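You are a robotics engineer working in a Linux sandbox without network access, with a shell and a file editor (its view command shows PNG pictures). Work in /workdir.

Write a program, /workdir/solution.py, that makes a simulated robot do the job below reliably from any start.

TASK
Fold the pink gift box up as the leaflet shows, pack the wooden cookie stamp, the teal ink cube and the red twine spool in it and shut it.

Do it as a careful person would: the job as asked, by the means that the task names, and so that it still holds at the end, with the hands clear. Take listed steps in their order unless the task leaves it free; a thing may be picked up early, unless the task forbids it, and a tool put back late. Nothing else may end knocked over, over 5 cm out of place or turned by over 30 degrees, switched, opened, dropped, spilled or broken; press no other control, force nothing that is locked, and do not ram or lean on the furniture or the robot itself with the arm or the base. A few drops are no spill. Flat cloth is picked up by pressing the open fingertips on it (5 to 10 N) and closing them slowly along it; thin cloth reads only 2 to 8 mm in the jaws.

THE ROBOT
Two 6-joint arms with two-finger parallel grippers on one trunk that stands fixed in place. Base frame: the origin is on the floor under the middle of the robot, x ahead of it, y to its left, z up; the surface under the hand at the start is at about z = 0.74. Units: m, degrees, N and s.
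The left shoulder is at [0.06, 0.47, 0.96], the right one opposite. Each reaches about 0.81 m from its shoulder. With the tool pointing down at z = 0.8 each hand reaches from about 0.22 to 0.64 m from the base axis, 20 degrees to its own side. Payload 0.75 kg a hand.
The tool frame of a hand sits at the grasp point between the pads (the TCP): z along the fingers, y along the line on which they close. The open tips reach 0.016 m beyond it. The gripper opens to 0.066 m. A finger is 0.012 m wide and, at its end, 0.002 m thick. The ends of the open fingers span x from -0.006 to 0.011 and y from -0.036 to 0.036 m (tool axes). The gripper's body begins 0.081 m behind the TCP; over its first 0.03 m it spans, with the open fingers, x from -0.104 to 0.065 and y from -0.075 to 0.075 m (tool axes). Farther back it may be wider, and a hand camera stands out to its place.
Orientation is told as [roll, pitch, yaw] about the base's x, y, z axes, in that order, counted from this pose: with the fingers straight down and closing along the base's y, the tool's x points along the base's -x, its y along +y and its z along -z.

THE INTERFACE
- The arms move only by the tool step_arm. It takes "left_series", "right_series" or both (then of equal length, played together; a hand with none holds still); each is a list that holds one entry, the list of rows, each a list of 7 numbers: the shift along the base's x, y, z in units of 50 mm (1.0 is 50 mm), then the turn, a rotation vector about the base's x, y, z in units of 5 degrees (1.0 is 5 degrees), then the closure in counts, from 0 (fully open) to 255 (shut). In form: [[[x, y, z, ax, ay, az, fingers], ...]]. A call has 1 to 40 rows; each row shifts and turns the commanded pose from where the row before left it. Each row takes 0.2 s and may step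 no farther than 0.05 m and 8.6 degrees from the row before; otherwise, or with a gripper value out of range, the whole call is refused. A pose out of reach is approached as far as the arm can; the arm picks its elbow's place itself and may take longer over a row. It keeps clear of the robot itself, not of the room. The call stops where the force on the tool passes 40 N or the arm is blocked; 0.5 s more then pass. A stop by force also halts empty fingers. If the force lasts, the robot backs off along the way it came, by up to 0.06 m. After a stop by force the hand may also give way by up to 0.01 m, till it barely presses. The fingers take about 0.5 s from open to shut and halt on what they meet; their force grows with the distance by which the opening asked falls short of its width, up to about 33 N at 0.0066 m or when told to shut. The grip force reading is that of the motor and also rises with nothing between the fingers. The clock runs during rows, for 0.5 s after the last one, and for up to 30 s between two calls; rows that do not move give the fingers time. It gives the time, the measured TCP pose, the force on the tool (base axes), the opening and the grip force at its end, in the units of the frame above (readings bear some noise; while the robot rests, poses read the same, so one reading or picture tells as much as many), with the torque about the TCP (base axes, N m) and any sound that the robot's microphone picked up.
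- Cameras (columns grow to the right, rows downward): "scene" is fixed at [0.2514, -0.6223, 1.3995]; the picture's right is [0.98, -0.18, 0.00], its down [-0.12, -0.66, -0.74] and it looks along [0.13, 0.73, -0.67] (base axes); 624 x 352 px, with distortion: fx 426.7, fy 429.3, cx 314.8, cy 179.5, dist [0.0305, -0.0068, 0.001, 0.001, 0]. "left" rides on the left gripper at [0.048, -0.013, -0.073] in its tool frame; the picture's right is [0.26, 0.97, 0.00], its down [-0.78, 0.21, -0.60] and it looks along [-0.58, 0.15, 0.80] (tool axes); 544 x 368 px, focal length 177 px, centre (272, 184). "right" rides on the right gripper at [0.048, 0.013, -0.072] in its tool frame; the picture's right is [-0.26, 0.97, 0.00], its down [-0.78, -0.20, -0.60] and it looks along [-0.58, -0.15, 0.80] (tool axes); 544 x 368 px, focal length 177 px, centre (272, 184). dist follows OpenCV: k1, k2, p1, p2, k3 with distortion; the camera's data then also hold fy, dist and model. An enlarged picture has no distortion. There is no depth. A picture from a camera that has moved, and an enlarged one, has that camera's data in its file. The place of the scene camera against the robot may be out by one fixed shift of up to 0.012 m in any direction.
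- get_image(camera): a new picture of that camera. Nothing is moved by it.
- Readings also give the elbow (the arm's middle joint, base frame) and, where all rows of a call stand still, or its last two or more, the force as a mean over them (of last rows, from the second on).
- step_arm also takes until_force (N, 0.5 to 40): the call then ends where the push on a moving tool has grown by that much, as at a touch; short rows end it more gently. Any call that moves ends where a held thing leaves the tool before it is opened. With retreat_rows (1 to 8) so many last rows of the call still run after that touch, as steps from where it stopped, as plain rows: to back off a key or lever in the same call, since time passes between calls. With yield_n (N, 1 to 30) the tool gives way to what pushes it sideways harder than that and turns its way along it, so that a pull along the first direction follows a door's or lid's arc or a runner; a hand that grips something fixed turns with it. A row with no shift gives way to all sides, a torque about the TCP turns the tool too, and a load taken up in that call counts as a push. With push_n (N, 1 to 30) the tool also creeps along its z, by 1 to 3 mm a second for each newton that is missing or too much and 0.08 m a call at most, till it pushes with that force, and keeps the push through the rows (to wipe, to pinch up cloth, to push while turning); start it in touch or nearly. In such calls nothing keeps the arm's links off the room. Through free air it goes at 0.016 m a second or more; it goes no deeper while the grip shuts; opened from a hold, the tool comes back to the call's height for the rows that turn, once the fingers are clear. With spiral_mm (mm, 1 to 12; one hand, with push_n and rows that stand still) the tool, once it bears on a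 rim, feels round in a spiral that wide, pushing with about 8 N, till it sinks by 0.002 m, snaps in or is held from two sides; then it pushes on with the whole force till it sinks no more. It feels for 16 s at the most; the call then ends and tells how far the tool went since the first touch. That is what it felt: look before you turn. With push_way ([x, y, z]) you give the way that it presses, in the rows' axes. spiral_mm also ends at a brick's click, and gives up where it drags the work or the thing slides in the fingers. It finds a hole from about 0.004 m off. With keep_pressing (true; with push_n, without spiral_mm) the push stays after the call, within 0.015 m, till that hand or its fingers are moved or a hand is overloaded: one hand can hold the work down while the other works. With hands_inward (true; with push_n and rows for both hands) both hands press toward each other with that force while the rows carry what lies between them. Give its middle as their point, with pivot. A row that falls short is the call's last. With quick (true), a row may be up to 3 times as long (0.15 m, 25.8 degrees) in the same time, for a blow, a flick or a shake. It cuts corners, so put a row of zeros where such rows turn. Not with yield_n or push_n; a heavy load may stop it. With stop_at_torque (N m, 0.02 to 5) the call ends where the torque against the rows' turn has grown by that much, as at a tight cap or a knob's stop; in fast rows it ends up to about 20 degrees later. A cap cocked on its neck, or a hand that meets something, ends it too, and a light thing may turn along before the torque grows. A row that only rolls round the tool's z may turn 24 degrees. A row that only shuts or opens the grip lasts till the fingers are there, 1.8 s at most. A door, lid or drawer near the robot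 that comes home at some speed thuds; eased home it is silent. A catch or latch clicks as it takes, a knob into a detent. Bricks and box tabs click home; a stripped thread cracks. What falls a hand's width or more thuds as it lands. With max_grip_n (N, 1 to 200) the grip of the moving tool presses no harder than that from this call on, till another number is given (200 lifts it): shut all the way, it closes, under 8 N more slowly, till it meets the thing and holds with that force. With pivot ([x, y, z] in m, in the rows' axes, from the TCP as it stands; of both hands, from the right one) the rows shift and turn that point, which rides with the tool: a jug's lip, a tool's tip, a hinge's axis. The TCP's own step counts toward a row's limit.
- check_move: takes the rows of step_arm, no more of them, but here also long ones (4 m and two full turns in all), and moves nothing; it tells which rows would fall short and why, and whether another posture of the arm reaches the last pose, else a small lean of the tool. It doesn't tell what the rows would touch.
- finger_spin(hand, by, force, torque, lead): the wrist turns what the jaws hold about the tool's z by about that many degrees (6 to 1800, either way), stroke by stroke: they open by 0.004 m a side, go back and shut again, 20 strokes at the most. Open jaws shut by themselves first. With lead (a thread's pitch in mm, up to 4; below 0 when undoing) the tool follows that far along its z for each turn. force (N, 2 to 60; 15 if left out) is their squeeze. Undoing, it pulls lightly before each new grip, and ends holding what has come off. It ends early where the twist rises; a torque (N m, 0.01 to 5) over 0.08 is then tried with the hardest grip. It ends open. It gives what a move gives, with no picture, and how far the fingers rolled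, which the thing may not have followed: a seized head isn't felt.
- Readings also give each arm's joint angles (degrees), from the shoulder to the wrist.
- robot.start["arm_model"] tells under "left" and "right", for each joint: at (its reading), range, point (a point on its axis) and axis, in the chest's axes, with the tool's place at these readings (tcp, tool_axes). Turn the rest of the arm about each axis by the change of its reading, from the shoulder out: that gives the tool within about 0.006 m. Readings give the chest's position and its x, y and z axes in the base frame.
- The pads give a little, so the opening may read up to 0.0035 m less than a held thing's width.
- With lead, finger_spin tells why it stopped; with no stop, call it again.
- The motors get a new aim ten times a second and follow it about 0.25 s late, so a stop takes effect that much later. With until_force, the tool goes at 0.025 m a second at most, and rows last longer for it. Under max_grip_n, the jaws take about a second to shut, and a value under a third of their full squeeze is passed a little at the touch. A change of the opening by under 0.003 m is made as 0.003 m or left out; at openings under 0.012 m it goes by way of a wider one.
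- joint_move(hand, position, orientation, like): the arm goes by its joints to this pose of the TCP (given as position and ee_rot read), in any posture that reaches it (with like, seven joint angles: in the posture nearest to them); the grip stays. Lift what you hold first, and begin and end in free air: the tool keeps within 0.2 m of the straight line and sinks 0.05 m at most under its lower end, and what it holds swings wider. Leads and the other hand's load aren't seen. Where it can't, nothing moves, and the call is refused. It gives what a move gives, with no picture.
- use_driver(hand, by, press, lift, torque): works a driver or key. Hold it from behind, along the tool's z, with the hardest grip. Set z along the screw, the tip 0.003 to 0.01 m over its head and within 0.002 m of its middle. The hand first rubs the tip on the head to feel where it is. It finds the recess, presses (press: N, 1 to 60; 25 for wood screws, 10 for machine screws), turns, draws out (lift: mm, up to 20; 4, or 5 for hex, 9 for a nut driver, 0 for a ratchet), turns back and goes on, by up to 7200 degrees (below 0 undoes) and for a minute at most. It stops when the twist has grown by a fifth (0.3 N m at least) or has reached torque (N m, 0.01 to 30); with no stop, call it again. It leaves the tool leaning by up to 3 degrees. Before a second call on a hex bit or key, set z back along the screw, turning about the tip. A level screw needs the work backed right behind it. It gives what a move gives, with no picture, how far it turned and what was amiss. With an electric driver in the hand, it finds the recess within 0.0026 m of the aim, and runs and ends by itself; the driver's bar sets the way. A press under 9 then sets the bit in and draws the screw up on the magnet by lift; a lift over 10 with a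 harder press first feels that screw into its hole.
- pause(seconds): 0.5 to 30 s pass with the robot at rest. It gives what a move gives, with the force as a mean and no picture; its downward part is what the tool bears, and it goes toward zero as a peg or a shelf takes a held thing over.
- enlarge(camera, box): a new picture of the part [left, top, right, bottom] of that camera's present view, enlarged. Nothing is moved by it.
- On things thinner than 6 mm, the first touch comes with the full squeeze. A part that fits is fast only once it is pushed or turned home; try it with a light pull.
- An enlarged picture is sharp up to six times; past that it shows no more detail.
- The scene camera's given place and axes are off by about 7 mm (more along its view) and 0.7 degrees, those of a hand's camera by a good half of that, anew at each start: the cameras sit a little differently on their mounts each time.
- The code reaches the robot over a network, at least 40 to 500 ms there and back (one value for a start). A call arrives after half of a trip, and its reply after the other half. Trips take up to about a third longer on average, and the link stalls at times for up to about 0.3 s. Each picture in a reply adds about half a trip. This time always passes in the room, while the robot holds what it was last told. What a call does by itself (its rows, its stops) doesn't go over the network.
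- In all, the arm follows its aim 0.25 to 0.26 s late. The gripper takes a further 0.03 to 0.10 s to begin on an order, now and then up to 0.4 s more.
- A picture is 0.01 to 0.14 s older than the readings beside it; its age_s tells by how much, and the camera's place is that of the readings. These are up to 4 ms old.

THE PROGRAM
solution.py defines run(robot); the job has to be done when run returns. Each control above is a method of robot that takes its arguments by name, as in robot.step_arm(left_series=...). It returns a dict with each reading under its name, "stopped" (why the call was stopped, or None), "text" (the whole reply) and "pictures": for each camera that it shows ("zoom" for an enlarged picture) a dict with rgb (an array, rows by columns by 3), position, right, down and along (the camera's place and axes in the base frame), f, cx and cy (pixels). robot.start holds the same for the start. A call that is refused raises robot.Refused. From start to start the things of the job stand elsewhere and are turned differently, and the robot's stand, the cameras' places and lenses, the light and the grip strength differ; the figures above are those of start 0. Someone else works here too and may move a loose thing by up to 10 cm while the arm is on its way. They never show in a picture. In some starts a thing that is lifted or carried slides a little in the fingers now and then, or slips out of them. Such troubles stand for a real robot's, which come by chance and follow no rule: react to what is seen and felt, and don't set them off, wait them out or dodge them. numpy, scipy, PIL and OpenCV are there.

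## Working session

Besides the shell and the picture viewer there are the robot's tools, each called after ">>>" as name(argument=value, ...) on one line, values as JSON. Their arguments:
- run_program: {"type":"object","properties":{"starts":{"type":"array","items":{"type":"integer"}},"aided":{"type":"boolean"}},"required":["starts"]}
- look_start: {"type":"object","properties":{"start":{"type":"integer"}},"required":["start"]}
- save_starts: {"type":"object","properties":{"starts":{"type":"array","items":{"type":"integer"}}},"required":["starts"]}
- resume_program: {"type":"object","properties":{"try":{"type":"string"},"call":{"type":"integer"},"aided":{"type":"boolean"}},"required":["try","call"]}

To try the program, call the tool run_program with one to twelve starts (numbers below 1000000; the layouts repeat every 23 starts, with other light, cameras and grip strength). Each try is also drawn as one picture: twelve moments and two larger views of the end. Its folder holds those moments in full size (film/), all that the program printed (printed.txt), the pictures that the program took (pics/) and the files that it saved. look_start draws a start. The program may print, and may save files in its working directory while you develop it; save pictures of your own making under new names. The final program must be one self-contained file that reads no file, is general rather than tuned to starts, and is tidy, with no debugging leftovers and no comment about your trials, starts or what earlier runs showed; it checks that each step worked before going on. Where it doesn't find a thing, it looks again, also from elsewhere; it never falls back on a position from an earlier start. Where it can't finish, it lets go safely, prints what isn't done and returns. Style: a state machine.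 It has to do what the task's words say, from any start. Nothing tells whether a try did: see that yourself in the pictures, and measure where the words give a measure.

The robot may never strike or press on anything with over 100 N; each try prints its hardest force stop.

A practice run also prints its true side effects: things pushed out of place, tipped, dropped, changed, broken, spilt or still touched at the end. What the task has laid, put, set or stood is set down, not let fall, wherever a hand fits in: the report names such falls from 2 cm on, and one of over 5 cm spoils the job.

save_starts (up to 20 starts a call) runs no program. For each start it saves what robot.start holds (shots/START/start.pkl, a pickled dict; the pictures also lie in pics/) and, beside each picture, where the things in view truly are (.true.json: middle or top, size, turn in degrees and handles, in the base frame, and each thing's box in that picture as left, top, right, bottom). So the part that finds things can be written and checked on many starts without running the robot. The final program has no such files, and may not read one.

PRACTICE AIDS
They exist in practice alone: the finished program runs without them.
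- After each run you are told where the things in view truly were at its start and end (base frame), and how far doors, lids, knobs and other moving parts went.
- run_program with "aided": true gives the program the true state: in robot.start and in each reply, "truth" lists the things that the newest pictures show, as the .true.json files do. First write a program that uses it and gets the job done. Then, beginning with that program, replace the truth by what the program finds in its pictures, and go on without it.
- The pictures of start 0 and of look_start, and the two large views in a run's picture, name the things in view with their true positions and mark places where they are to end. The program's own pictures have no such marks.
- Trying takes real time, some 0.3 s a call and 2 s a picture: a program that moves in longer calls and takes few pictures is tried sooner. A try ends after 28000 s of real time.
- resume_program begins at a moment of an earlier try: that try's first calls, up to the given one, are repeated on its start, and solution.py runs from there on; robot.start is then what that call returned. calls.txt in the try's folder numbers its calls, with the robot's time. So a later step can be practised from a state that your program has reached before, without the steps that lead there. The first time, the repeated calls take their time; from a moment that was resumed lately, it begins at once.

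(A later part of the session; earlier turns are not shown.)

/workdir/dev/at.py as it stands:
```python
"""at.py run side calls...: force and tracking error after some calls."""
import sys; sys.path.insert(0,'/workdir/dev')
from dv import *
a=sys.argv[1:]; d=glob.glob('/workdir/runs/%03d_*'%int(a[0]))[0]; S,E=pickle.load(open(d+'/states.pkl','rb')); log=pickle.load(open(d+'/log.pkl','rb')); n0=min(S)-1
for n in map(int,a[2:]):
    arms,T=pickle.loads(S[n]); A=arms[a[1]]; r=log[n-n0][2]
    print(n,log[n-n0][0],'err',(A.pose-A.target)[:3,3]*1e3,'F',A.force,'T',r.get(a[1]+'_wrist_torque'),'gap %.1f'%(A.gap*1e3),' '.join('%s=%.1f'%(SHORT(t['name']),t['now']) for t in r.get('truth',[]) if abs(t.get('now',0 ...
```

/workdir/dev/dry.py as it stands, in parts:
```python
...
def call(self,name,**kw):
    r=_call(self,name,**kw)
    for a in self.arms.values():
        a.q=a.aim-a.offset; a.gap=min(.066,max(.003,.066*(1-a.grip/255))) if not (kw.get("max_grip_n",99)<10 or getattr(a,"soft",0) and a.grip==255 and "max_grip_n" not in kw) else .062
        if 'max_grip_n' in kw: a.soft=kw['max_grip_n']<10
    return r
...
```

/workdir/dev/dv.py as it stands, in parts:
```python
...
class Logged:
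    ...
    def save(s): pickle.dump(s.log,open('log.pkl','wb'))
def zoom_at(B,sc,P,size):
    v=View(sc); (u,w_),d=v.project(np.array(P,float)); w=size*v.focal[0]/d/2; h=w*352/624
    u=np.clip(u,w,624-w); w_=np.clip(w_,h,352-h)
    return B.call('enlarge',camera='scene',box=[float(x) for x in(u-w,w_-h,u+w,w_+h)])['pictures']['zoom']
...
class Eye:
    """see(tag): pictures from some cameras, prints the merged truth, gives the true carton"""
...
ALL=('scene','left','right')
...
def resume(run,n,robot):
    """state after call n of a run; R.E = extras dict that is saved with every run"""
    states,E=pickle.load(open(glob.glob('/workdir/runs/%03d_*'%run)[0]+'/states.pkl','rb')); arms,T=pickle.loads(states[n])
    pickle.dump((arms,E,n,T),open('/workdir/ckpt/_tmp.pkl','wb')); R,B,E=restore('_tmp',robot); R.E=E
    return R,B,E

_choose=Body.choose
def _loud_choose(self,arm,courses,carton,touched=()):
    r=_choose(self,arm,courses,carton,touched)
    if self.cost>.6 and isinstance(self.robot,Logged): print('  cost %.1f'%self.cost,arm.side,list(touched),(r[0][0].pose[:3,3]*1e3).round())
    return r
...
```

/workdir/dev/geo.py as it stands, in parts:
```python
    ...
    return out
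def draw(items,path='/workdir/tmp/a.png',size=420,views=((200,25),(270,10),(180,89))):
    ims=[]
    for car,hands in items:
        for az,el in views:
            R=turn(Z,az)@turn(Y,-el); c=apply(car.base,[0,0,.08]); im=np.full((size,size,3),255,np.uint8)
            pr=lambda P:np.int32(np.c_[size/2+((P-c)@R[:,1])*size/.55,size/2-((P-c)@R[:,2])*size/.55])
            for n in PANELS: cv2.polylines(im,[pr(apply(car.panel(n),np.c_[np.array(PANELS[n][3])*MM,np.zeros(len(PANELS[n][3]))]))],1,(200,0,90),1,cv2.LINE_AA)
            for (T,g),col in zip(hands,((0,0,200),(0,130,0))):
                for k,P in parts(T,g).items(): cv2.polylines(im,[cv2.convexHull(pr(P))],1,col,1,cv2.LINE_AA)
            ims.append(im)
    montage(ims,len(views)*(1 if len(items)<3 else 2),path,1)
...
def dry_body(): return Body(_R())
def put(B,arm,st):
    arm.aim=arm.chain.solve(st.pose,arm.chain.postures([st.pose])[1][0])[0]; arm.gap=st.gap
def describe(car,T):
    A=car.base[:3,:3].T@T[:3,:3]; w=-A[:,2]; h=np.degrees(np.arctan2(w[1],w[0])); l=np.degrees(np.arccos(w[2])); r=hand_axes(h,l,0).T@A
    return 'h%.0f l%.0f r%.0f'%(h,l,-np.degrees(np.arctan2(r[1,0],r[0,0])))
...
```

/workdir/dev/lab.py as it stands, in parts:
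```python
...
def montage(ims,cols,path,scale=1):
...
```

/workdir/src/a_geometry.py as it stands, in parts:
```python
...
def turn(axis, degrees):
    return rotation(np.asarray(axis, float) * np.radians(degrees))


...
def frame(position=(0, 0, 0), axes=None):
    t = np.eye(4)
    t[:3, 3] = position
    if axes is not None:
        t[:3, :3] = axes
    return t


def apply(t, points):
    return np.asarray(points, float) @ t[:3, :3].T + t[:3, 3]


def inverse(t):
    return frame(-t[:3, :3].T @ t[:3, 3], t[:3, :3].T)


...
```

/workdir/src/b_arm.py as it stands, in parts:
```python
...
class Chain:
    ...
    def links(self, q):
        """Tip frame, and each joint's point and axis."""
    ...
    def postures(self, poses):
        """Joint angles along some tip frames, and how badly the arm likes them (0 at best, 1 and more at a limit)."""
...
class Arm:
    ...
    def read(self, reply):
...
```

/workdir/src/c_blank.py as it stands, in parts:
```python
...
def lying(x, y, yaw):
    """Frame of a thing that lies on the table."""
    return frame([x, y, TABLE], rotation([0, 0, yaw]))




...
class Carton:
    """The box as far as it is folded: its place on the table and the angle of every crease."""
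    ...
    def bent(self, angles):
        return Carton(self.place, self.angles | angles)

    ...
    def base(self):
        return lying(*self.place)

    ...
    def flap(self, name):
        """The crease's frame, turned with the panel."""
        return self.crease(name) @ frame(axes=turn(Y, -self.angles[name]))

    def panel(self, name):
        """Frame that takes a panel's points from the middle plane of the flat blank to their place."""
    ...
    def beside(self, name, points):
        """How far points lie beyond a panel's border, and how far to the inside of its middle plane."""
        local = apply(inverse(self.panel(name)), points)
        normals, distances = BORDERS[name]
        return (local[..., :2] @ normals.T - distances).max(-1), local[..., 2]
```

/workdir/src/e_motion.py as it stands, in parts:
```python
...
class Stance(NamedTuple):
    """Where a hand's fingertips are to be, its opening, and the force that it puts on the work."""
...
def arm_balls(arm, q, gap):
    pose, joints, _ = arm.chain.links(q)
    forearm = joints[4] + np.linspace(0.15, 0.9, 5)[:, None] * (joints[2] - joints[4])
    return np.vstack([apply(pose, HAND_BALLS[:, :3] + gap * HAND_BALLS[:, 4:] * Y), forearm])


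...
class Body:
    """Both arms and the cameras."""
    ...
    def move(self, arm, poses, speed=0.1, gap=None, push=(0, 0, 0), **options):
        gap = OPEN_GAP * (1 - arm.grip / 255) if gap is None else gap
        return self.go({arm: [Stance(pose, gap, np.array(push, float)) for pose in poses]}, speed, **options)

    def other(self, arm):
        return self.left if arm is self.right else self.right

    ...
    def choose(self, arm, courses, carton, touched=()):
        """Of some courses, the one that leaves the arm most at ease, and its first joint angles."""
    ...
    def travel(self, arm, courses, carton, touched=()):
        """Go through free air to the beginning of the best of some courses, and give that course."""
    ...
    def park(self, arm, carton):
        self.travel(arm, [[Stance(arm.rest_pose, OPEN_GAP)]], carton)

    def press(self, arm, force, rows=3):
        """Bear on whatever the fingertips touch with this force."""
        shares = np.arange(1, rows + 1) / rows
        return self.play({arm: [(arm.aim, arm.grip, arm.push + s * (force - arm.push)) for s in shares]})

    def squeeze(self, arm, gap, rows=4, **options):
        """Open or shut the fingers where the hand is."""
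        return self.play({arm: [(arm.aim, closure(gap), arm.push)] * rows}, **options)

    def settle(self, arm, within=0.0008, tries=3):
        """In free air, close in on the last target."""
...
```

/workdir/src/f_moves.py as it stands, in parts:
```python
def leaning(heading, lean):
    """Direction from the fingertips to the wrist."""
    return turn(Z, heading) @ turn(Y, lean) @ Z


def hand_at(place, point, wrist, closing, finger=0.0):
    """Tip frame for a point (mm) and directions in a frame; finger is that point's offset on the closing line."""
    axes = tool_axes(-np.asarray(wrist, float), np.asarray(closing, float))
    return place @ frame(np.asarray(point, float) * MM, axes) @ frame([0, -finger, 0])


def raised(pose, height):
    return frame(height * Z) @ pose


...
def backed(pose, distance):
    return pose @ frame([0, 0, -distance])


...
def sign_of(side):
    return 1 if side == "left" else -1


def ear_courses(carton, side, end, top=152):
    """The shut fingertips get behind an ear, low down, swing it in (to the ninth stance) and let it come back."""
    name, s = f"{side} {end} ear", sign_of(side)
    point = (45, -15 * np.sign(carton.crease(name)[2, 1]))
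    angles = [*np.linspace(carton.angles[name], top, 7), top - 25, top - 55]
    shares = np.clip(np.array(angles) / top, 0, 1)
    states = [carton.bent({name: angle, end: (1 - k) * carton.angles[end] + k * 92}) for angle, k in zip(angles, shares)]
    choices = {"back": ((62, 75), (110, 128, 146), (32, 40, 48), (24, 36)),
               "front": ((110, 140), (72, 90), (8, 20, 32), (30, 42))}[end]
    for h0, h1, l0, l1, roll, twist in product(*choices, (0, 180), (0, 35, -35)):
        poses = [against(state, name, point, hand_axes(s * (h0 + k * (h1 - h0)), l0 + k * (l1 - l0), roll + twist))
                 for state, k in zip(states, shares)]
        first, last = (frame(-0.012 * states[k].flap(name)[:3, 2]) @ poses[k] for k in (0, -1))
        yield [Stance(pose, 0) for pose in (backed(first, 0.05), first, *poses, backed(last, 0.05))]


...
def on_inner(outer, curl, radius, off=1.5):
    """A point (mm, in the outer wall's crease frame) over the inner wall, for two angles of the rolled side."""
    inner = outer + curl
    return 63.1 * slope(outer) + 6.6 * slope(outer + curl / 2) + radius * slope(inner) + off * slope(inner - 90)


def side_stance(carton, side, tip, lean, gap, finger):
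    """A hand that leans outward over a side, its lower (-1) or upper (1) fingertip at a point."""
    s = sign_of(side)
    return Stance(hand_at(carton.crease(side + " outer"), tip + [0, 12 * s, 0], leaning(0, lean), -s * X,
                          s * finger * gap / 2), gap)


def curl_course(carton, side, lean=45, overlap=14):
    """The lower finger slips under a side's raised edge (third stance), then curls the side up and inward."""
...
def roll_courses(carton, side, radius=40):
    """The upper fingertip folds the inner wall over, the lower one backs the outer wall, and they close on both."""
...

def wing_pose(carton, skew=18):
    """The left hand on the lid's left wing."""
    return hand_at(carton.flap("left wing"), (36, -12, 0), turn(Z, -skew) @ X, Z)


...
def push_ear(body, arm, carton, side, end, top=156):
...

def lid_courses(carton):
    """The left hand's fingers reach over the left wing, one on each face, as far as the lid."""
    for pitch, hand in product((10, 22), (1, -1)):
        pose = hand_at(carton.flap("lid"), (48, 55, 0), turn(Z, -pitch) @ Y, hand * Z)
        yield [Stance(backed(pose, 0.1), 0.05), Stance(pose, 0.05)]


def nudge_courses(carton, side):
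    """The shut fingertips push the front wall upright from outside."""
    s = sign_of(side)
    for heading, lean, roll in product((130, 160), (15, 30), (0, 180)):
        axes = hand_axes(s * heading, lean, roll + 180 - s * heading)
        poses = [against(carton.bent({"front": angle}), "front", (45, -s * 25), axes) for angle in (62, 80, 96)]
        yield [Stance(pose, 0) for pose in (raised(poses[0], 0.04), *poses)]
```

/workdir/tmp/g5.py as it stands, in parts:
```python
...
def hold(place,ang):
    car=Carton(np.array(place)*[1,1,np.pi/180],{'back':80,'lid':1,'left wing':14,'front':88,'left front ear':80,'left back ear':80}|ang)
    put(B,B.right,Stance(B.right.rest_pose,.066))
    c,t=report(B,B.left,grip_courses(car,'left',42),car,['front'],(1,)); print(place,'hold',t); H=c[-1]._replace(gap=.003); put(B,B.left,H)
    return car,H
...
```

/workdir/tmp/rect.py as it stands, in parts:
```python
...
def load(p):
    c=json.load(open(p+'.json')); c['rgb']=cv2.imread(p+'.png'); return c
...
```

```bash
cd /workdir; python3 dev/at.py 36 left 160 163 166
python3 - <<'E'
import re
s=open('src/f_moves.py').read()
s=s[:s.index('\n\ndef nudge_courses')]+'''

class Hold:
    """A hand that grips a panel of the box, and with it moves the box or keeps it down."""

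    def __init__(self, body, arm, carton, panel):
        self.body, self.arm, self.panel = body, arm, panel
        self.grasp = inverse(carton.panel(panel)) @ arm.target

    def pose(self, carton):
        return carton.panel(self.panel) @ self.grasp

    def take(self, poses, force=0, speed=0.05):
        self.body.move(self.arm, poses, speed, gap=0, push=-force * Z)

    def carry(self, carton, place):
        """Slide the box to a place. It arrives moving toward its front, which keeps the back wall upright."""
        goal = self.pose(Carton(place, carton.angles))
        short = frame(0.008 * lying(*place)[:3, 0]) @ goal
        self.take([raised(self.arm.target, 0.001), raised(short, 0.001)], 0, 0.06)
        self.take([short, goal], 4, 0.02)
        self.body.press(self.arm, -8 * Z)

    def let_go(self, way):
        self.body.press(self.arm, 0 * Z)
        self.body.squeeze(self.arm, 0.04, 3)
        self.body.move(self.arm, [backed(self.arm.target, way)])


def grip_lid(body, carton):
    """The left hand grips the lid and pulls the back wall upright."""
    left = body.left
    course = body.travel(left, lid_courses(carton), carton, ["lid", "left wing"])
    body.go({left: course[1:]}, 0.06)
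    body.settle(left)
    body.squeeze(left, 0, 7, max_grip_n=30)
    hold = Hold(body, left, carton, "lid")
    body.press(left, -8 * Z)
    angles = np.linspace((carton.angles["back"], carton.angles["lid"]), (91, -2), 4)
    hold.take([hold.pose(carton.bent({"back": back, "lid": lid})) for back, lid in angles], 8, 0.03)
    return hold


def side_panels_of(side):
    return [f"{side} {name}" for name in ("outer", "top", "inner", "front ear", "back ear")]


def curl_side(body, hold, carton, side):
    """The holding hand tips the box so that a side's edge rises; the other hand gets under it and curls it up."""
    arm, s = body.arms[side], sign_of(side)
    under, curl = curl_course(carton, side)
    body.travel(arm, [under + curl], carton, side_panels_of(side))
    level, pivot = hold.arm.target, carton.base @ frame([0, -s * 0.0933, 0])
    hold.take([pivot @ frame(axes=turn(X, s * 10)) @ inverse(pivot) @ level], 0, 0.03)
    body.go({arm: under[1:2]}, 0.06)
    body.settle(arm)
    body.go({arm: under[2:]}, 0.04)
    hold.take([level], 8, 0.03)
    body.go({arm: curl}, 0.04)
    body.call("pause", seconds=4)
    body.go({arm: curl[3:-1][::-1]}, 0.05)
    body.move(arm, [frame(carton.base[:3, 1] * s * 0.04 + 0.03 * Z) @ arm.target])
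'''
open('src/f_moves.py','w').write(s)
E
cat > solution.py <<'E'
import sys; sys.path.insert(0,'/workdir/dev')
from dv import *
def run(robot):
    R,B,E=resume(36,174,robot); G,sc=E['G'],E['sc']; see=Eye(R,B,G); D=np.array([1,1,np.pi/180])
    try:
        L,Rt=B.left,B.right; side='right'; s=-1
        car=see('start',ALL)
        for end in('back','front'):
            push_ear(B,L,car,'left',end); see.expect=car.bent({f'left {end} ear':85}); car=see('ear',ALL)
        hold=grip_lid(B,car); see.expect=car.bent({'back':91,'lid':-2}); see(('lid',L.gap),ALL); car=see.expect
        B.move(Rt,[raised(Rt.target,.05)]); B.park(Rt,car)
        P=(.365,.105,0)*D; hold.carry(car,P); see.expect=Carton(P,car.angles); car=see('moved',ALL)
        for end in('back','front'):
            push_ear(B,Rt,car,'right',end); see.expect=car.bent({f'right {end} ear':85}); car=see('ear',ALL)
        curl_side(B,hold,car,side); see.expect=car.bent({'right outer':50,'right top':23}); car=see('curled',ALL)
        B.move(Rt,[raised(frame(-.06*Y)@Rt.target,.04)])
        P=(.365,.06,-6)*D; hold.carry(car.bent({'back':91,'lid':-2}),P); see.expect=Carton(P,car.angles); car=see('moved',ALL)
        c=B.travel(Rt,roll_courses(car,side),car,side_panels_of(side))
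        B.go({Rt:c[1:2]},.06); B.settle(Rt)
        for part in(c[2:8],c[8:12],c[12:14],c[14:16],c[16:]):
            B.go({Rt:part},.04); see((Rt.gap,Rt.force),('scene','right'))
        B.squeeze(Rt,0,6,max_grip_n=200); see(('shut',Rt.gap),ALL); zoom_at(B,sc,apply(car.base,[0,s*.07,.03]),.25)
        B.call('pause',seconds=3); B.squeeze(Rt,.04,4); see('open',ALL)
    finally: R.save()
E
python3 dev/dry.py
```

```text
160 step_arm err [-2.75 -0.58  8.42] F [-13.1   9.2  24. ] T [0.36, 0.46, 0.1] gap 30.0 front=147.1 Rfront_ear=-22.2 back=75.7 Lfront_ear=-21.0
163 step_arm err [-1.72 -1.04 12.56] F [-12.4   8.3  28.3] T [0.33, 0.33, -0.05] gap 30.2 front=150.2 Rfront_ear=-30.3 back=75.7 Lfront_ear=-29.9
166 pause err [ 3.66 -3.54  7.26] F [-4.9  3.1 11.6] T [0.17, 0.24, 0.03] gap 29.0 front=159.2 back=75.1 Rfront_ear=-66.5 Lfront_ear=-66.5
  cost 2.4 right ['right back ear'] [457. -61. 796.]
  cost 1.5 right ['right front ear'] [251. -11. 808.]
dry ok 3.9s rows 537
```

```bash
cd /workdir; cat >> dev/dv.py <<'E'
def why(B,arm,course,carton,touched=()):
    """posture cost and the tightest places of a course"""
    cost,P=arm.chain.postures([s.pose for s in course]); o=B.other(arm)
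    C=np.array([arm_balls(arm,q,s.gap) for q,s in zip(P,course)]); rooms={}
    for n in PANELS if carton else ():
        if n not in touched:
            b,h=carton.beside(n,C); rooms[n]=np.hypot(np.maximum(b,0),h)-CARD/2
    rooms['other']=(cdist(C.reshape(-1,3),arm_balls(o,o.aim,o.gap))-ARM_RADII).min(1).reshape(len(P),-1)-.012
    rooms['table']=np.where(ARM_RADII>.01,C[...,2]-TABLE,1)
    A=np.array([arm_balls(arm,q-arm.offset,OPEN_GAP) for q in P]); rooms['stand']=np.maximum(A[...,0]-STAND[0],A[...,2]-STAND[1])-GUARD
    for k,(p,h) in enumerate(B.blocks): rooms['block%d'%k]=(np.abs(apply(inverse(p),C))-h).max(-1)
    def part(j): return 'fing%d'%-(HAND_BALLS[j,2]*1e3) if j<36 else 'rail' if j<46 else 'd405' if j<54 else 'cam' if j<56 else 'body' if j<59 else 'arm'
    out=[]
    for n,r in rooms.items():
        r=r-ARM_RADII; i,j=np.unravel_index(r.argmin(),r.shape); out.append((r.min(),'%s/%s@%d:%.0f'%(n,part(j),i,r.min()*1e3)))
    d=[np.linalg.norm(np.subtract(*arm.chain.links(x)[1][[4,1]])) for x in P]
    slack=np.degrees(np.minimum(P-arm.chain.limits[:,0],arm.chain.limits[:,1]-P)).min()
    return 'post %.2f (d%.2f pitch%.0f slack%.0f) '%(cost,max(d),np.degrees(np.abs(P[:,4])).min(),slack)+' '.join(t for r,t in sorted(out)[:3] if r<.012)
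def _loud_choose(self,arm,courses,carton,touched=()):
    r=_choose(self,arm,courses,carton,touched)
    if self.cost>.6 and isinstance(self.robot,Logged): print('  cost %.1f'%self.cost,arm.side,list(touched)[:1],why(self,arm,r[0],carton,touched))
    return r
Body.choose=_loud_choose
E
python3 dev/dry.py
```

```text
  cost 2.4 right ['right back ear'] post 0.90 (d0.52 pitch6 slack17) front/rail@8:-2 right front ear/rail@8:-2 right wing/rail@4:2
  cost 1.5 right ['right front ear'] post 0.00 (d0.50 pitch32 slack23) right back ear/fing46@7:-2 stand/rail@1:-2 front/fing64@8:1
dry ok 3.7s rows 537
```

```bash
cd /workdir; cat > tmp/t.py <<'E'
import sys; sys.path.insert(0,'/workdir/dev')
from geo import *
T=pickle.load(open('dev/trays.pkl','rb')); Ls=pickle.load(open('dev/layouts.pkl','rb'))
print(type(T),len(T),list(T.items())[:2] if isinstance(T,dict) else T[:2]); print(type(Ls), (list(Ls.items())[0] if isinstance(Ls,dict) else Ls[0]).__repr__()[:600])
E
python3 tmp/t.py
```

```text
<class 'dict'> 20 [(0, array([[ 0.84, -0.54,  0.  ,  0.42],
       [ 0.54,  0.84,  0.  , -0.2 ],
       [ 0.  ,  0.  ,  1.  ,  0.74],
       [ 0.  ,  0.  ,  0.  ,  1.  ]])), (1, array([[ 0.73, -0.68,  0.  ,  0.33],
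       [ 0.68,  0.73,  0.  , -0.25],
       [ 0.  ,  0.  ,  1.  ,  0.74],
       [ 0.  ,  0.  ,  0.  ,  1.  ]]))]
<class 'dict'> (0, {'pink gift box': {'name': 'pink gift box', 'centre': [0.318, 0.237, 0.741], 'size': [0.186, 0.118, 0.003], 'yaw': -115.0, 'tilt': 0, 'foot_top_z': [0.74, 0.743], 'box': [256, 36, 371, 162]}, 'wooden cookie stamp': {'name': 'wooden cookie stamp', 'centre': [0.461, -0.267, 0.753], 'size': [0.04, 0.04, 0.019], 'yaw': 33.0, 'tilt': 0, 'foot_top_z': [0.744, 0.763], 'box': [0, 89, 46, 120]}, 'pink gift box inside': {'name': 'pink gift box inside', 'top': [0.322, 0.235, 0.743], 'size': [0.142, 0.091], 'yaw': -115.0}, 'teal ink cube': {'name': 'teal ink cube', 'centre': [0.42, -0.204, 0.753], 'si
```

```bash
cd /workdir; cat > tmp/t.py <<'E'
import sys; sys.path.insert(0,'/workdir/dev')
from geo import *
T=pickle.load(open('dev/trays.pkl','rb')); Ls=pickle.load(open('dev/layouts.pkl','rb'))
im=np.full((800,900,3),255,np.uint8)
pr=lambda P:np.int32(np.c_[450-(P[:,1]-.05)*850,760-(P[:,0]-.0)*850])
for x in np.arange(0,.9,.1): cv2.line(im,*map(tuple,pr(np.array([[x,-.5],[x,.6]]))),(225,)*3); cv2.putText(im,'%.1f'%x,tuple(pr(np.array([[x,.57]]))[0]),0,.4,0)
for y in np.arange(-.4,.6,.1): cv2.line(im,*map(tuple,pr(np.array([[0,y],[.9,y]]))),(225,)*3); cv2.putText(im,'%.1f'%y,tuple(pr(np.array([[-.03,y]]))[0]),0,.4,0)
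for k,t in T.items():
    C=apply(t,np.array([[.05,.125,0],[-.05,.125,0],[-.05,-.125,0],[.05,-.125,0]])); cv2.polylines(im,[pr(C)],1,(150,90,0),1,cv2.LINE_AA); cv2.putText(im,str(k),tuple(pr(C[C[:,1].argmax()][None])[0]),0,.45,(200,0,0))
    b=Ls[k]['pink gift box']; p=pr(np.array([b['centre']]))[0]; cv2.putText(im,str(k),tuple(p),0,.45,(200,0,150)); a=np.radians(b['yaw']+90); cv2.line(im,tuple(p),tuple(p+np.int32([-25*np.sin(a),-25*np.cos(a)])),(200,0,150))
montage([im],1,'tmp/a.png',1)
E
python3 tmp/t.py
```

```text
(no output)
```

View /workdir/tmp/a.png

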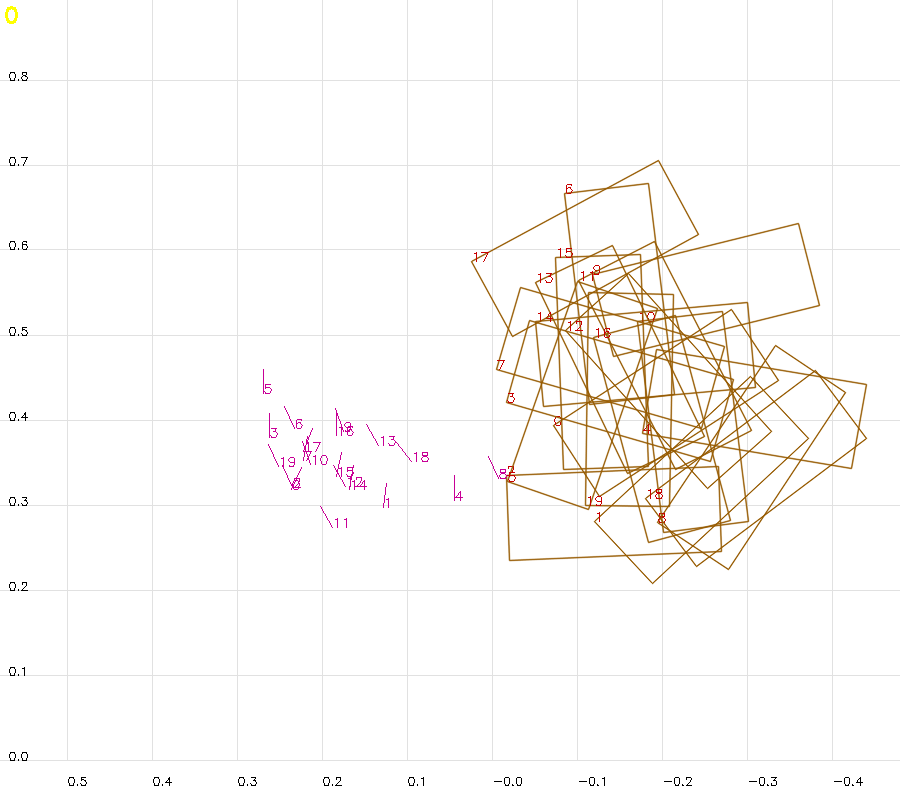

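```bash
cd /workdir
python3 - <<'E'
s=open('src/f_moves.py').read()
a=s.index('def side_stance'); b=s.index('def wing_pose')
s=s[:a]+'''def side_stance(carton, side, tip, lean, gap, finger, hand):
    """A hand that leans outward over a side, its lower (-1) or upper (1) fingertip at a point."""
    crease = carton.crease(side + " outer")
    return Stance(hand_at(crease, tip + [0, 12 * sign_of(side), 0], leaning(0, lean), hand * X,
                          -hand * finger * gap / 2), gap)


def curl_courses(carton, side, lean=45, overlap=14):
    """The lower finger slips under a side's raised edge (third stance), then curls the side up and inward."""
    def lifting(outer, curl):
        if outer + curl < 90 - lean:
            return on_inner(outer, curl, 61) - overlap * leaning(0, lean)
        return on_inner(outer, curl, 61 - overlap, 2.5)

    shapes = [(12, 6), (22, 13), (32, 21), (45, 31), (60, 42), (76, 53), (90, 66)]
    tips = np.array([(152, 0, 60), (144, 0, 21), (119, 0, 21), *(lifting(*shape) for shape in shapes)])
    for hand in (1, -1):
        yield [side_stance(carton, side, tip, lean, OPEN_GAP, -1, hand) for tip in tips]


def roll_courses(carton, side, radius=40):
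    """The upper fingertip folds the inner wall over, the lower one backs the outer wall, and they close on both."""
    outer, curl = carton.angles[side + " outer"], carton.angles[side + " top"] + carton.angles[side + " inner"]
    for lean, hand in product((30, 22), (1, -1)):
        def pushing(outer, curl, off=3):
            return side_stance(carton, side, on_inner(outer, curl, radius, off), lean, OPEN_GAP, 1, hand)

        def pinching(curl):
            tip, less = on_inner(90, curl, radius), lean * (180 - curl) / 80
            return side_stance(carton, side, tip, less, (2 - tip[0]) / np.cos(np.radians(less)) * MM, 1, hand)

        first = pushing(outer, curl, 22)
        yield [first._replace(pose=backed(first.pose, 0.05)), first,
               *(pushing(*shape) for shape in np.linspace((outer, curl), (90, 85), 6)),
               *(pinching(curl) for curl in np.linspace(100, 180, 9))]


'''+s[b:]
a=s.index('def lid_courses'); b=s.index('class Hold')
s=s[:a]+'''def lid_courses(carton, side):
    """The fingers reach over a wing, one on each face, as far as the lid."""
    s = sign_of(side)
    for pitch, hand in product((10, 22), (1, -1)):
        pose = hand_at(carton.flap("lid"), (48, s * 55, 0), turn(Z, -s * pitch) @ Y * s, hand * Z)
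        yield [Stance(backed(pose, 0.1), 0.05), Stance(pose, 0.05)]


'''+s[b:]
a=s.index('def grip_lid'); b=s.index('def side_panels_of')
s=s[:a]+'''def grip_lid(body, carton, side):
    """The right hand grips the lid from one side and pulls the back wall upright."""
    arm = body.right
    course = body.travel(arm, lid_courses(carton, side), carton, ["lid", side + " wing"])
    body.go({arm: course[1:]}, 0.06)
    body.settle(arm)
    body.squeeze(arm, 0, 7, max_grip_n=30)
    hold = Hold(body, arm, carton, "lid")
    body.press(arm, -8 * Z)
    angles = np.linspace((carton.angles["back"], carton.angles["lid"]), (91, -2), 4)
    hold.take([hold.pose(carton.bent({"back": back, "lid": lid})) for back, lid in angles], 8, 0.03)
    return hold


'''+s[b:]
a=s.index('def curl_side')
s=s[:a]+'''def curl_side(body, hold, carton, side):
    """The holding hand tips the box so that a side's edge rises; the left hand gets under it and curls it up."""
    arm, s = body.left, sign_of(side)
    course = body.travel(arm, curl_courses(carton, side), carton, side_panels_of(side))
    level, pivot = hold.arm.target, carton.base @ frame([0, -s * 0.0933, 0])
    hold.take([pivot @ frame(axes=turn(X, s * 10)) @ inverse(pivot) @ level], 0, 0.03)
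    body.go({arm: course[1:2]}, 0.06)
    body.settle(arm)
    body.go({arm: course[2:3]}, 0.04)
    hold.take([level], 8, 0.03)
    body.go({arm: course[3:]}, 0.04)
    body.call("pause", seconds=4)
    body.go({arm: course[6:-1][::-1]}, 0.05)
    body.move(arm, [frame(carton.base[:3, 1] * s * 0.04 + 0.03 * Z) @ arm.target])
'''
open('src/f_moves.py','w').write(s)
E
cat > tmp/t.py <<'E'
import sys; sys.path.insert(0,'/workdir/dev')
from geo import *
B=dry_body(); L,Rt=B.left,B.right; D=np.array([1,1,np.pi/180])
B.blocks=[(frame([.4,-.215,.74]),np.array([.25,.2,.024]))]
def rate(arm,courses,car,touched):
    c,q=B.choose(arm,courses,car,touched); return c,'%.1f'%B.cost+(' '+why(B,arm,c,car,touched) if B.cost>.5 else '')
for side,places in(('left',[(.33,.23,-15),(.36,.23,-5),(.385,.23,-10),(.35,.2,-20)]),('right',[(.385,.23,165),(.385,.2,180),(.41,.2,165),(.41,.2,150),(.42,.16,165)])):
  for P in places:
    other='right' if side=='left' else 'left'; print(side,P)
    A={'front':89,'back':90,'right front ear':-30}
    if side=='right': A|={'left front ear':90,'left back ear':90,'left outer':90,'left top':90,'left inner':90}
    car=Carton(P*D,A); put(B,L,Stance(L.rest_pose,.066))
    c,t=rate(Rt,lid_courses(car,other),car,['lid',other+' wing']); print('  lid',t); put(B,Rt,c[-1]._replace(gap=.003))
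    if side=='right':
        for end in('back','front'):
            n=f'{side} {end} ear'; c,t=rate(L,ear_courses(car,side,end,156),car,[n]); print('  ',n,t); car=car.bent({n:87})
    car=car.bent({f'{side} front ear':87,f'{side} back ear':87})
    c,t=rate(L,curl_courses(car,side),car,side_panels_of(side)); print('  curl',t)
    car=car.bent({side+' outer':50,side+' top':23}); c,t=rate(L,roll_courses(car,side),car,side_panels_of(side)); print('  roll',t)
E
python3 tmp/t.py
```

```text
left (0.33, 0.23, -15)
  lid 0.0
  curl 0.0
  roll 2.0 post 1.81 (d0.36 pitch34 slack-5) lid/cam@16:5 left wing/cam@16:5
left (0.36, 0.23, -5)
  lid 0.3
  curl 0.0
  roll 2.0 post 1.81 (d0.34 pitch33 slack-5) lid/cam@16:5 left wing/cam@16:5
left (0.385, 0.23, -10)
  lid 0.3
  curl 0.0
  roll 2.0 post 1.81 (d0.39 pitch38 slack-5) lid/cam@16:5 left wing/cam@16:5
left (0.35, 0.2, -20)
  lid 0.0
  curl 0.0
  roll 2.0 post 1.81 (d0.40 pitch38 slack-5) lid/cam@16:5 left wing/cam@16:5
right (0.385, 0.23, 165)
  lid 0.0
   right back ear 0.2
   right front ear 1.0 post 0.02 (d0.52 pitch57 slack25) right back ear/fing32@10:-0 front/fing64@8:5
  curl 0.0
  roll 0.2
right (0.385, 0.2, 180)
  lid 0.0
   right back ear 0.5 post 0.32 (d0.43 pitch38 slack26) right front ear/d405@7:5 front/d405@8:5 right wing/cam@4:8
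   right front ear 0.8 post 0.01 (d0.51 pitch45 slack25) right back ear/fing46@8:1 front/fing64@8:5
  curl 0.0
  roll 0.2
right (0.41, 0.2, 165)
  lid 0.0
   right back ear 0.2
   right front ear 1.2 post 0.22 (d0.55 pitch58 slack18) right back ear/fing32@10:-0 front/fing64@8:5
  curl 0.0
  roll 0.2
right (0.41, 0.2, 150)
  lid 0.0
   right back ear 0.3
   right front ear 1.8 post 0.83 (d0.59 pitch70 slack10) right back ear/fing32@10:-0 front/fing64@8:5
  curl 0.3
  roll 0.2
right (0.42, 0.16, 165)
  lid 0.0
   right back ear 0.2
   right front ear 1.6 post 0.56 (d0.58 pitch57 slack13) right back ear/fing32@10:-0 front/fing64@8:5
  curl 0.0
  roll 0.2
```

```bash
cd /workdir; cat > tmp/t.py <<'E'
import sys; sys.path.insert(0,'/workdir/dev')
from geo import *
B=dry_body(); L,Rt=B.left,B.right; D=np.array([1,1,np.pi/180])
B.blocks=[(frame([.4,-.215,.74]),np.array([.25,.2,.024]))]
def rate(arm,courses,car,touched):
    c,q=B.choose(arm,courses,car,touched); return c,'%.1f'%B.cost+(' '+why(B,arm,c,car,touched) if B.cost>.3 else '')
side='left'
for P in [(.30,.23,0),(.30,.23,10),(.32,.21,5),(.33,.2,10),(.33,.25,-40),(.36,.24,-50),(.36,.23,-10)]:
    other='right'; print(side,P)
    car=Carton(P*D,{'front':89,'back':90,'right front ear':-30}); put(B,L,Stance(L.rest_pose,.066))
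    c,t=rate(Rt,lid_courses(car,other),car,['lid',other+' wing']); print('  lid',t); put(B,Rt,c[-1]._replace(gap=.003))
    car=car.bent({f'{side} front ear':87,f'{side} back ear':87})
    c,t=rate(L,curl_courses(car,side),car,side_panels_of(side)); print('  curl',t)
    car=car.bent({side+' outer':50,side+' top':23}); c,t=rate(L,roll_courses(car,side),car,side_panels_of(side)); print('  roll',t)
    for tilt in(10,20,30):
        cs=[[s._replace(pose=frame(s.pose[:3,3],turn(s.pose[:3,1]*np.sign(s.pose[:3,1]@car.base[:3,1]),-tilt)@s.pose[:3,:3])) for s in c] for c in roll_courses(car,side)]
        c,t=rate(L,cs,car,side_panels_of(side)); print('  roll',tilt,t,describe(car,c[-1].pose))
E
python3 tmp/t.py
```

```text
left (0.3, 0.23, 0)
  lid 0.1
  curl 0.1
  roll 2.1 post 1.85 (d0.27 pitch26 slack-5) lid/cam@16:5 left wing/cam@16:5 stand/d405@15:9
  roll 10 7.5 post 0.43 (d0.24 pitch13 slack26) left wing/d405@11:-17 lid/d405@16:-17 tuck/d405@15:-10 h180 l10 r-90
  roll 20 2.4 post 1.97 (d0.22 pitch3 slack18) front/fing64@16:3 lid/d405@16:6 left wing/d405@15:6 h180 l20 r-90
  roll 30 5.5 post 2.52 (d0.19 pitch21 slack11) front/fing64@16:-7 stand/cam@1:4 h180 l30 r-90
left (0.3, 0.23, 10)
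  lid 0.8 post 0.78 (d0.57 pitch43 slack7) 
  curl 1.4 post 0.56 (d0.22 pitch39 slack23) stand/cam@1:1 tuck/d405@9:1 lid/d405@9:5
  roll 2.6 post 2.41 (d0.26 pitch22 slack-5) lid/cam@16:5 left wing/cam@16:5 stand/d405@16:9
  roll 10 8.6 post 1.53 (d0.24 pitch9 slack17) left wing/d405@10:-17 lid/d405@16:-17 tuck/d405@15:-10 h180 l10 r-90
  roll 20 4.8 post 3.19 (d0.22 pitch9 slack9) stand/cam@8:-3 front/fing64@16:3 lid/d405@16:6 h180 l20 r-90
  roll 30 11.8 post 6.34 (d0.20 pitch5 slack2) stand/cam@8:-13 front/fing64@16:-7 h180 l30 r-90
left (0.32, 0.21, 5)
  lid 0.2
  curl 0.5 post 0.10 (d0.25 pitch41 slack31) stand/d405@1:3 tuck/cam@9:8 left wing/cam@9:11
  roll 2.1 post 1.89 (d0.29 pitch26 slack-5) lid/cam@16:5 left wing/cam@16:5
  roll 10 7.6 post 0.53 (d0.27 pitch12 slack25) left wing/d405@11:-17 lid/d405@16:-17 tuck/d405@15:-10 h180 l10 r-90
  roll 20 2.5 post 2.04 (d0.25 pitch5 slack17) front/fing64@16:3 lid/d405@16:6 left wing/d405@15:6 h180 l20 r-90
  roll 30 5.9 post 2.97 (d0.23 pitch20 slack10) front/fing64@16:-7 stand/cam@1:3 h180 l30 r-90
left (0.33, 0.2, 10)
  lid 0.6 post 0.63 (d0.57 pitch47 slack8) 
  curl 1.0 post 0.26 (d0.25 pitch37 slack27) tuck/d405@9:1 lid/d405@9:5 left wing/d405@9:6
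  roll 2.2 post 2.02 (d0.30 pitch24 slack-5) lid/cam@16:5 left wing/cam@16:5
  roll 10 7.9 post 0.83 (d0.28 pitch11 slack22) left wing/d405@11:-17 lid/d405@16:-17 tuck/d405@15:-10 h180 l10 r-90
  roll 20 2.8 post 2.34 (d0.26 pitch7 slack13) front/fing64@16:3 lid/d405@16:6 left wing/d405@15:6 h180 l20 r-90
  roll 30 7.2 post 4.24 (d0.24 pitch18 slack7) front/fing64@16:-7 stand/cam@1:-4 h180 l30 r-90
left (0.33, 0.25, -40)
  lid 0.0
  curl 0.0
  roll 0.3
  roll 10 0.0 h180 l10 r90
  roll 20 0.6 post 0.11 (d0.41 pitch12 slack42) front/fing64@16:3 left wing/d405@13:6 lid/d405@16:6 h180 l20 r-90
  roll 30 3.0 post 0.08 (d0.40 pitch14 slack35) front/fing64@16:-7 h180 l30 r90
left (0.36, 0.24, -50)
  lid 0.0
  curl 0.8 post 0.79 (d0.58 pitch84 slack8) tuck/cam@9:8 left wing/cam@9:11
  roll 0.3
  roll 10 0.0 h180 l10 r90
  roll 20 0.4 post 0.01 (d0.48 pitch19 slack37) front/fing64@16:3 h180 l20 r90
  roll 30 3.0 post 0.03 (d0.47 pitch17 slack35) front/fing64@16:-7 h180 l30 r90
left (0.36, 0.23, -10)
  lid 0.1
  curl 0.0
  roll 2.0 post 1.81 (d0.36 pitch35 slack-5) lid/cam@16:5 left wing/cam@16:5
  roll 10 3.6 post 3.55 (d0.33 pitch20 slack-13) front/fing46@16:12 h180 l10 r90
  roll 20 0.7 post 0.27 (d0.29 pitch6 slack37) front/fing64@16:3 left wing/d405@13:6 lid/d405@16:6 h180 l20 r-90
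  roll 30 3.2 post 0.24 (d0.26 pitch11 slack30) front/fing64@16:-7 h180 l30 r-90
```

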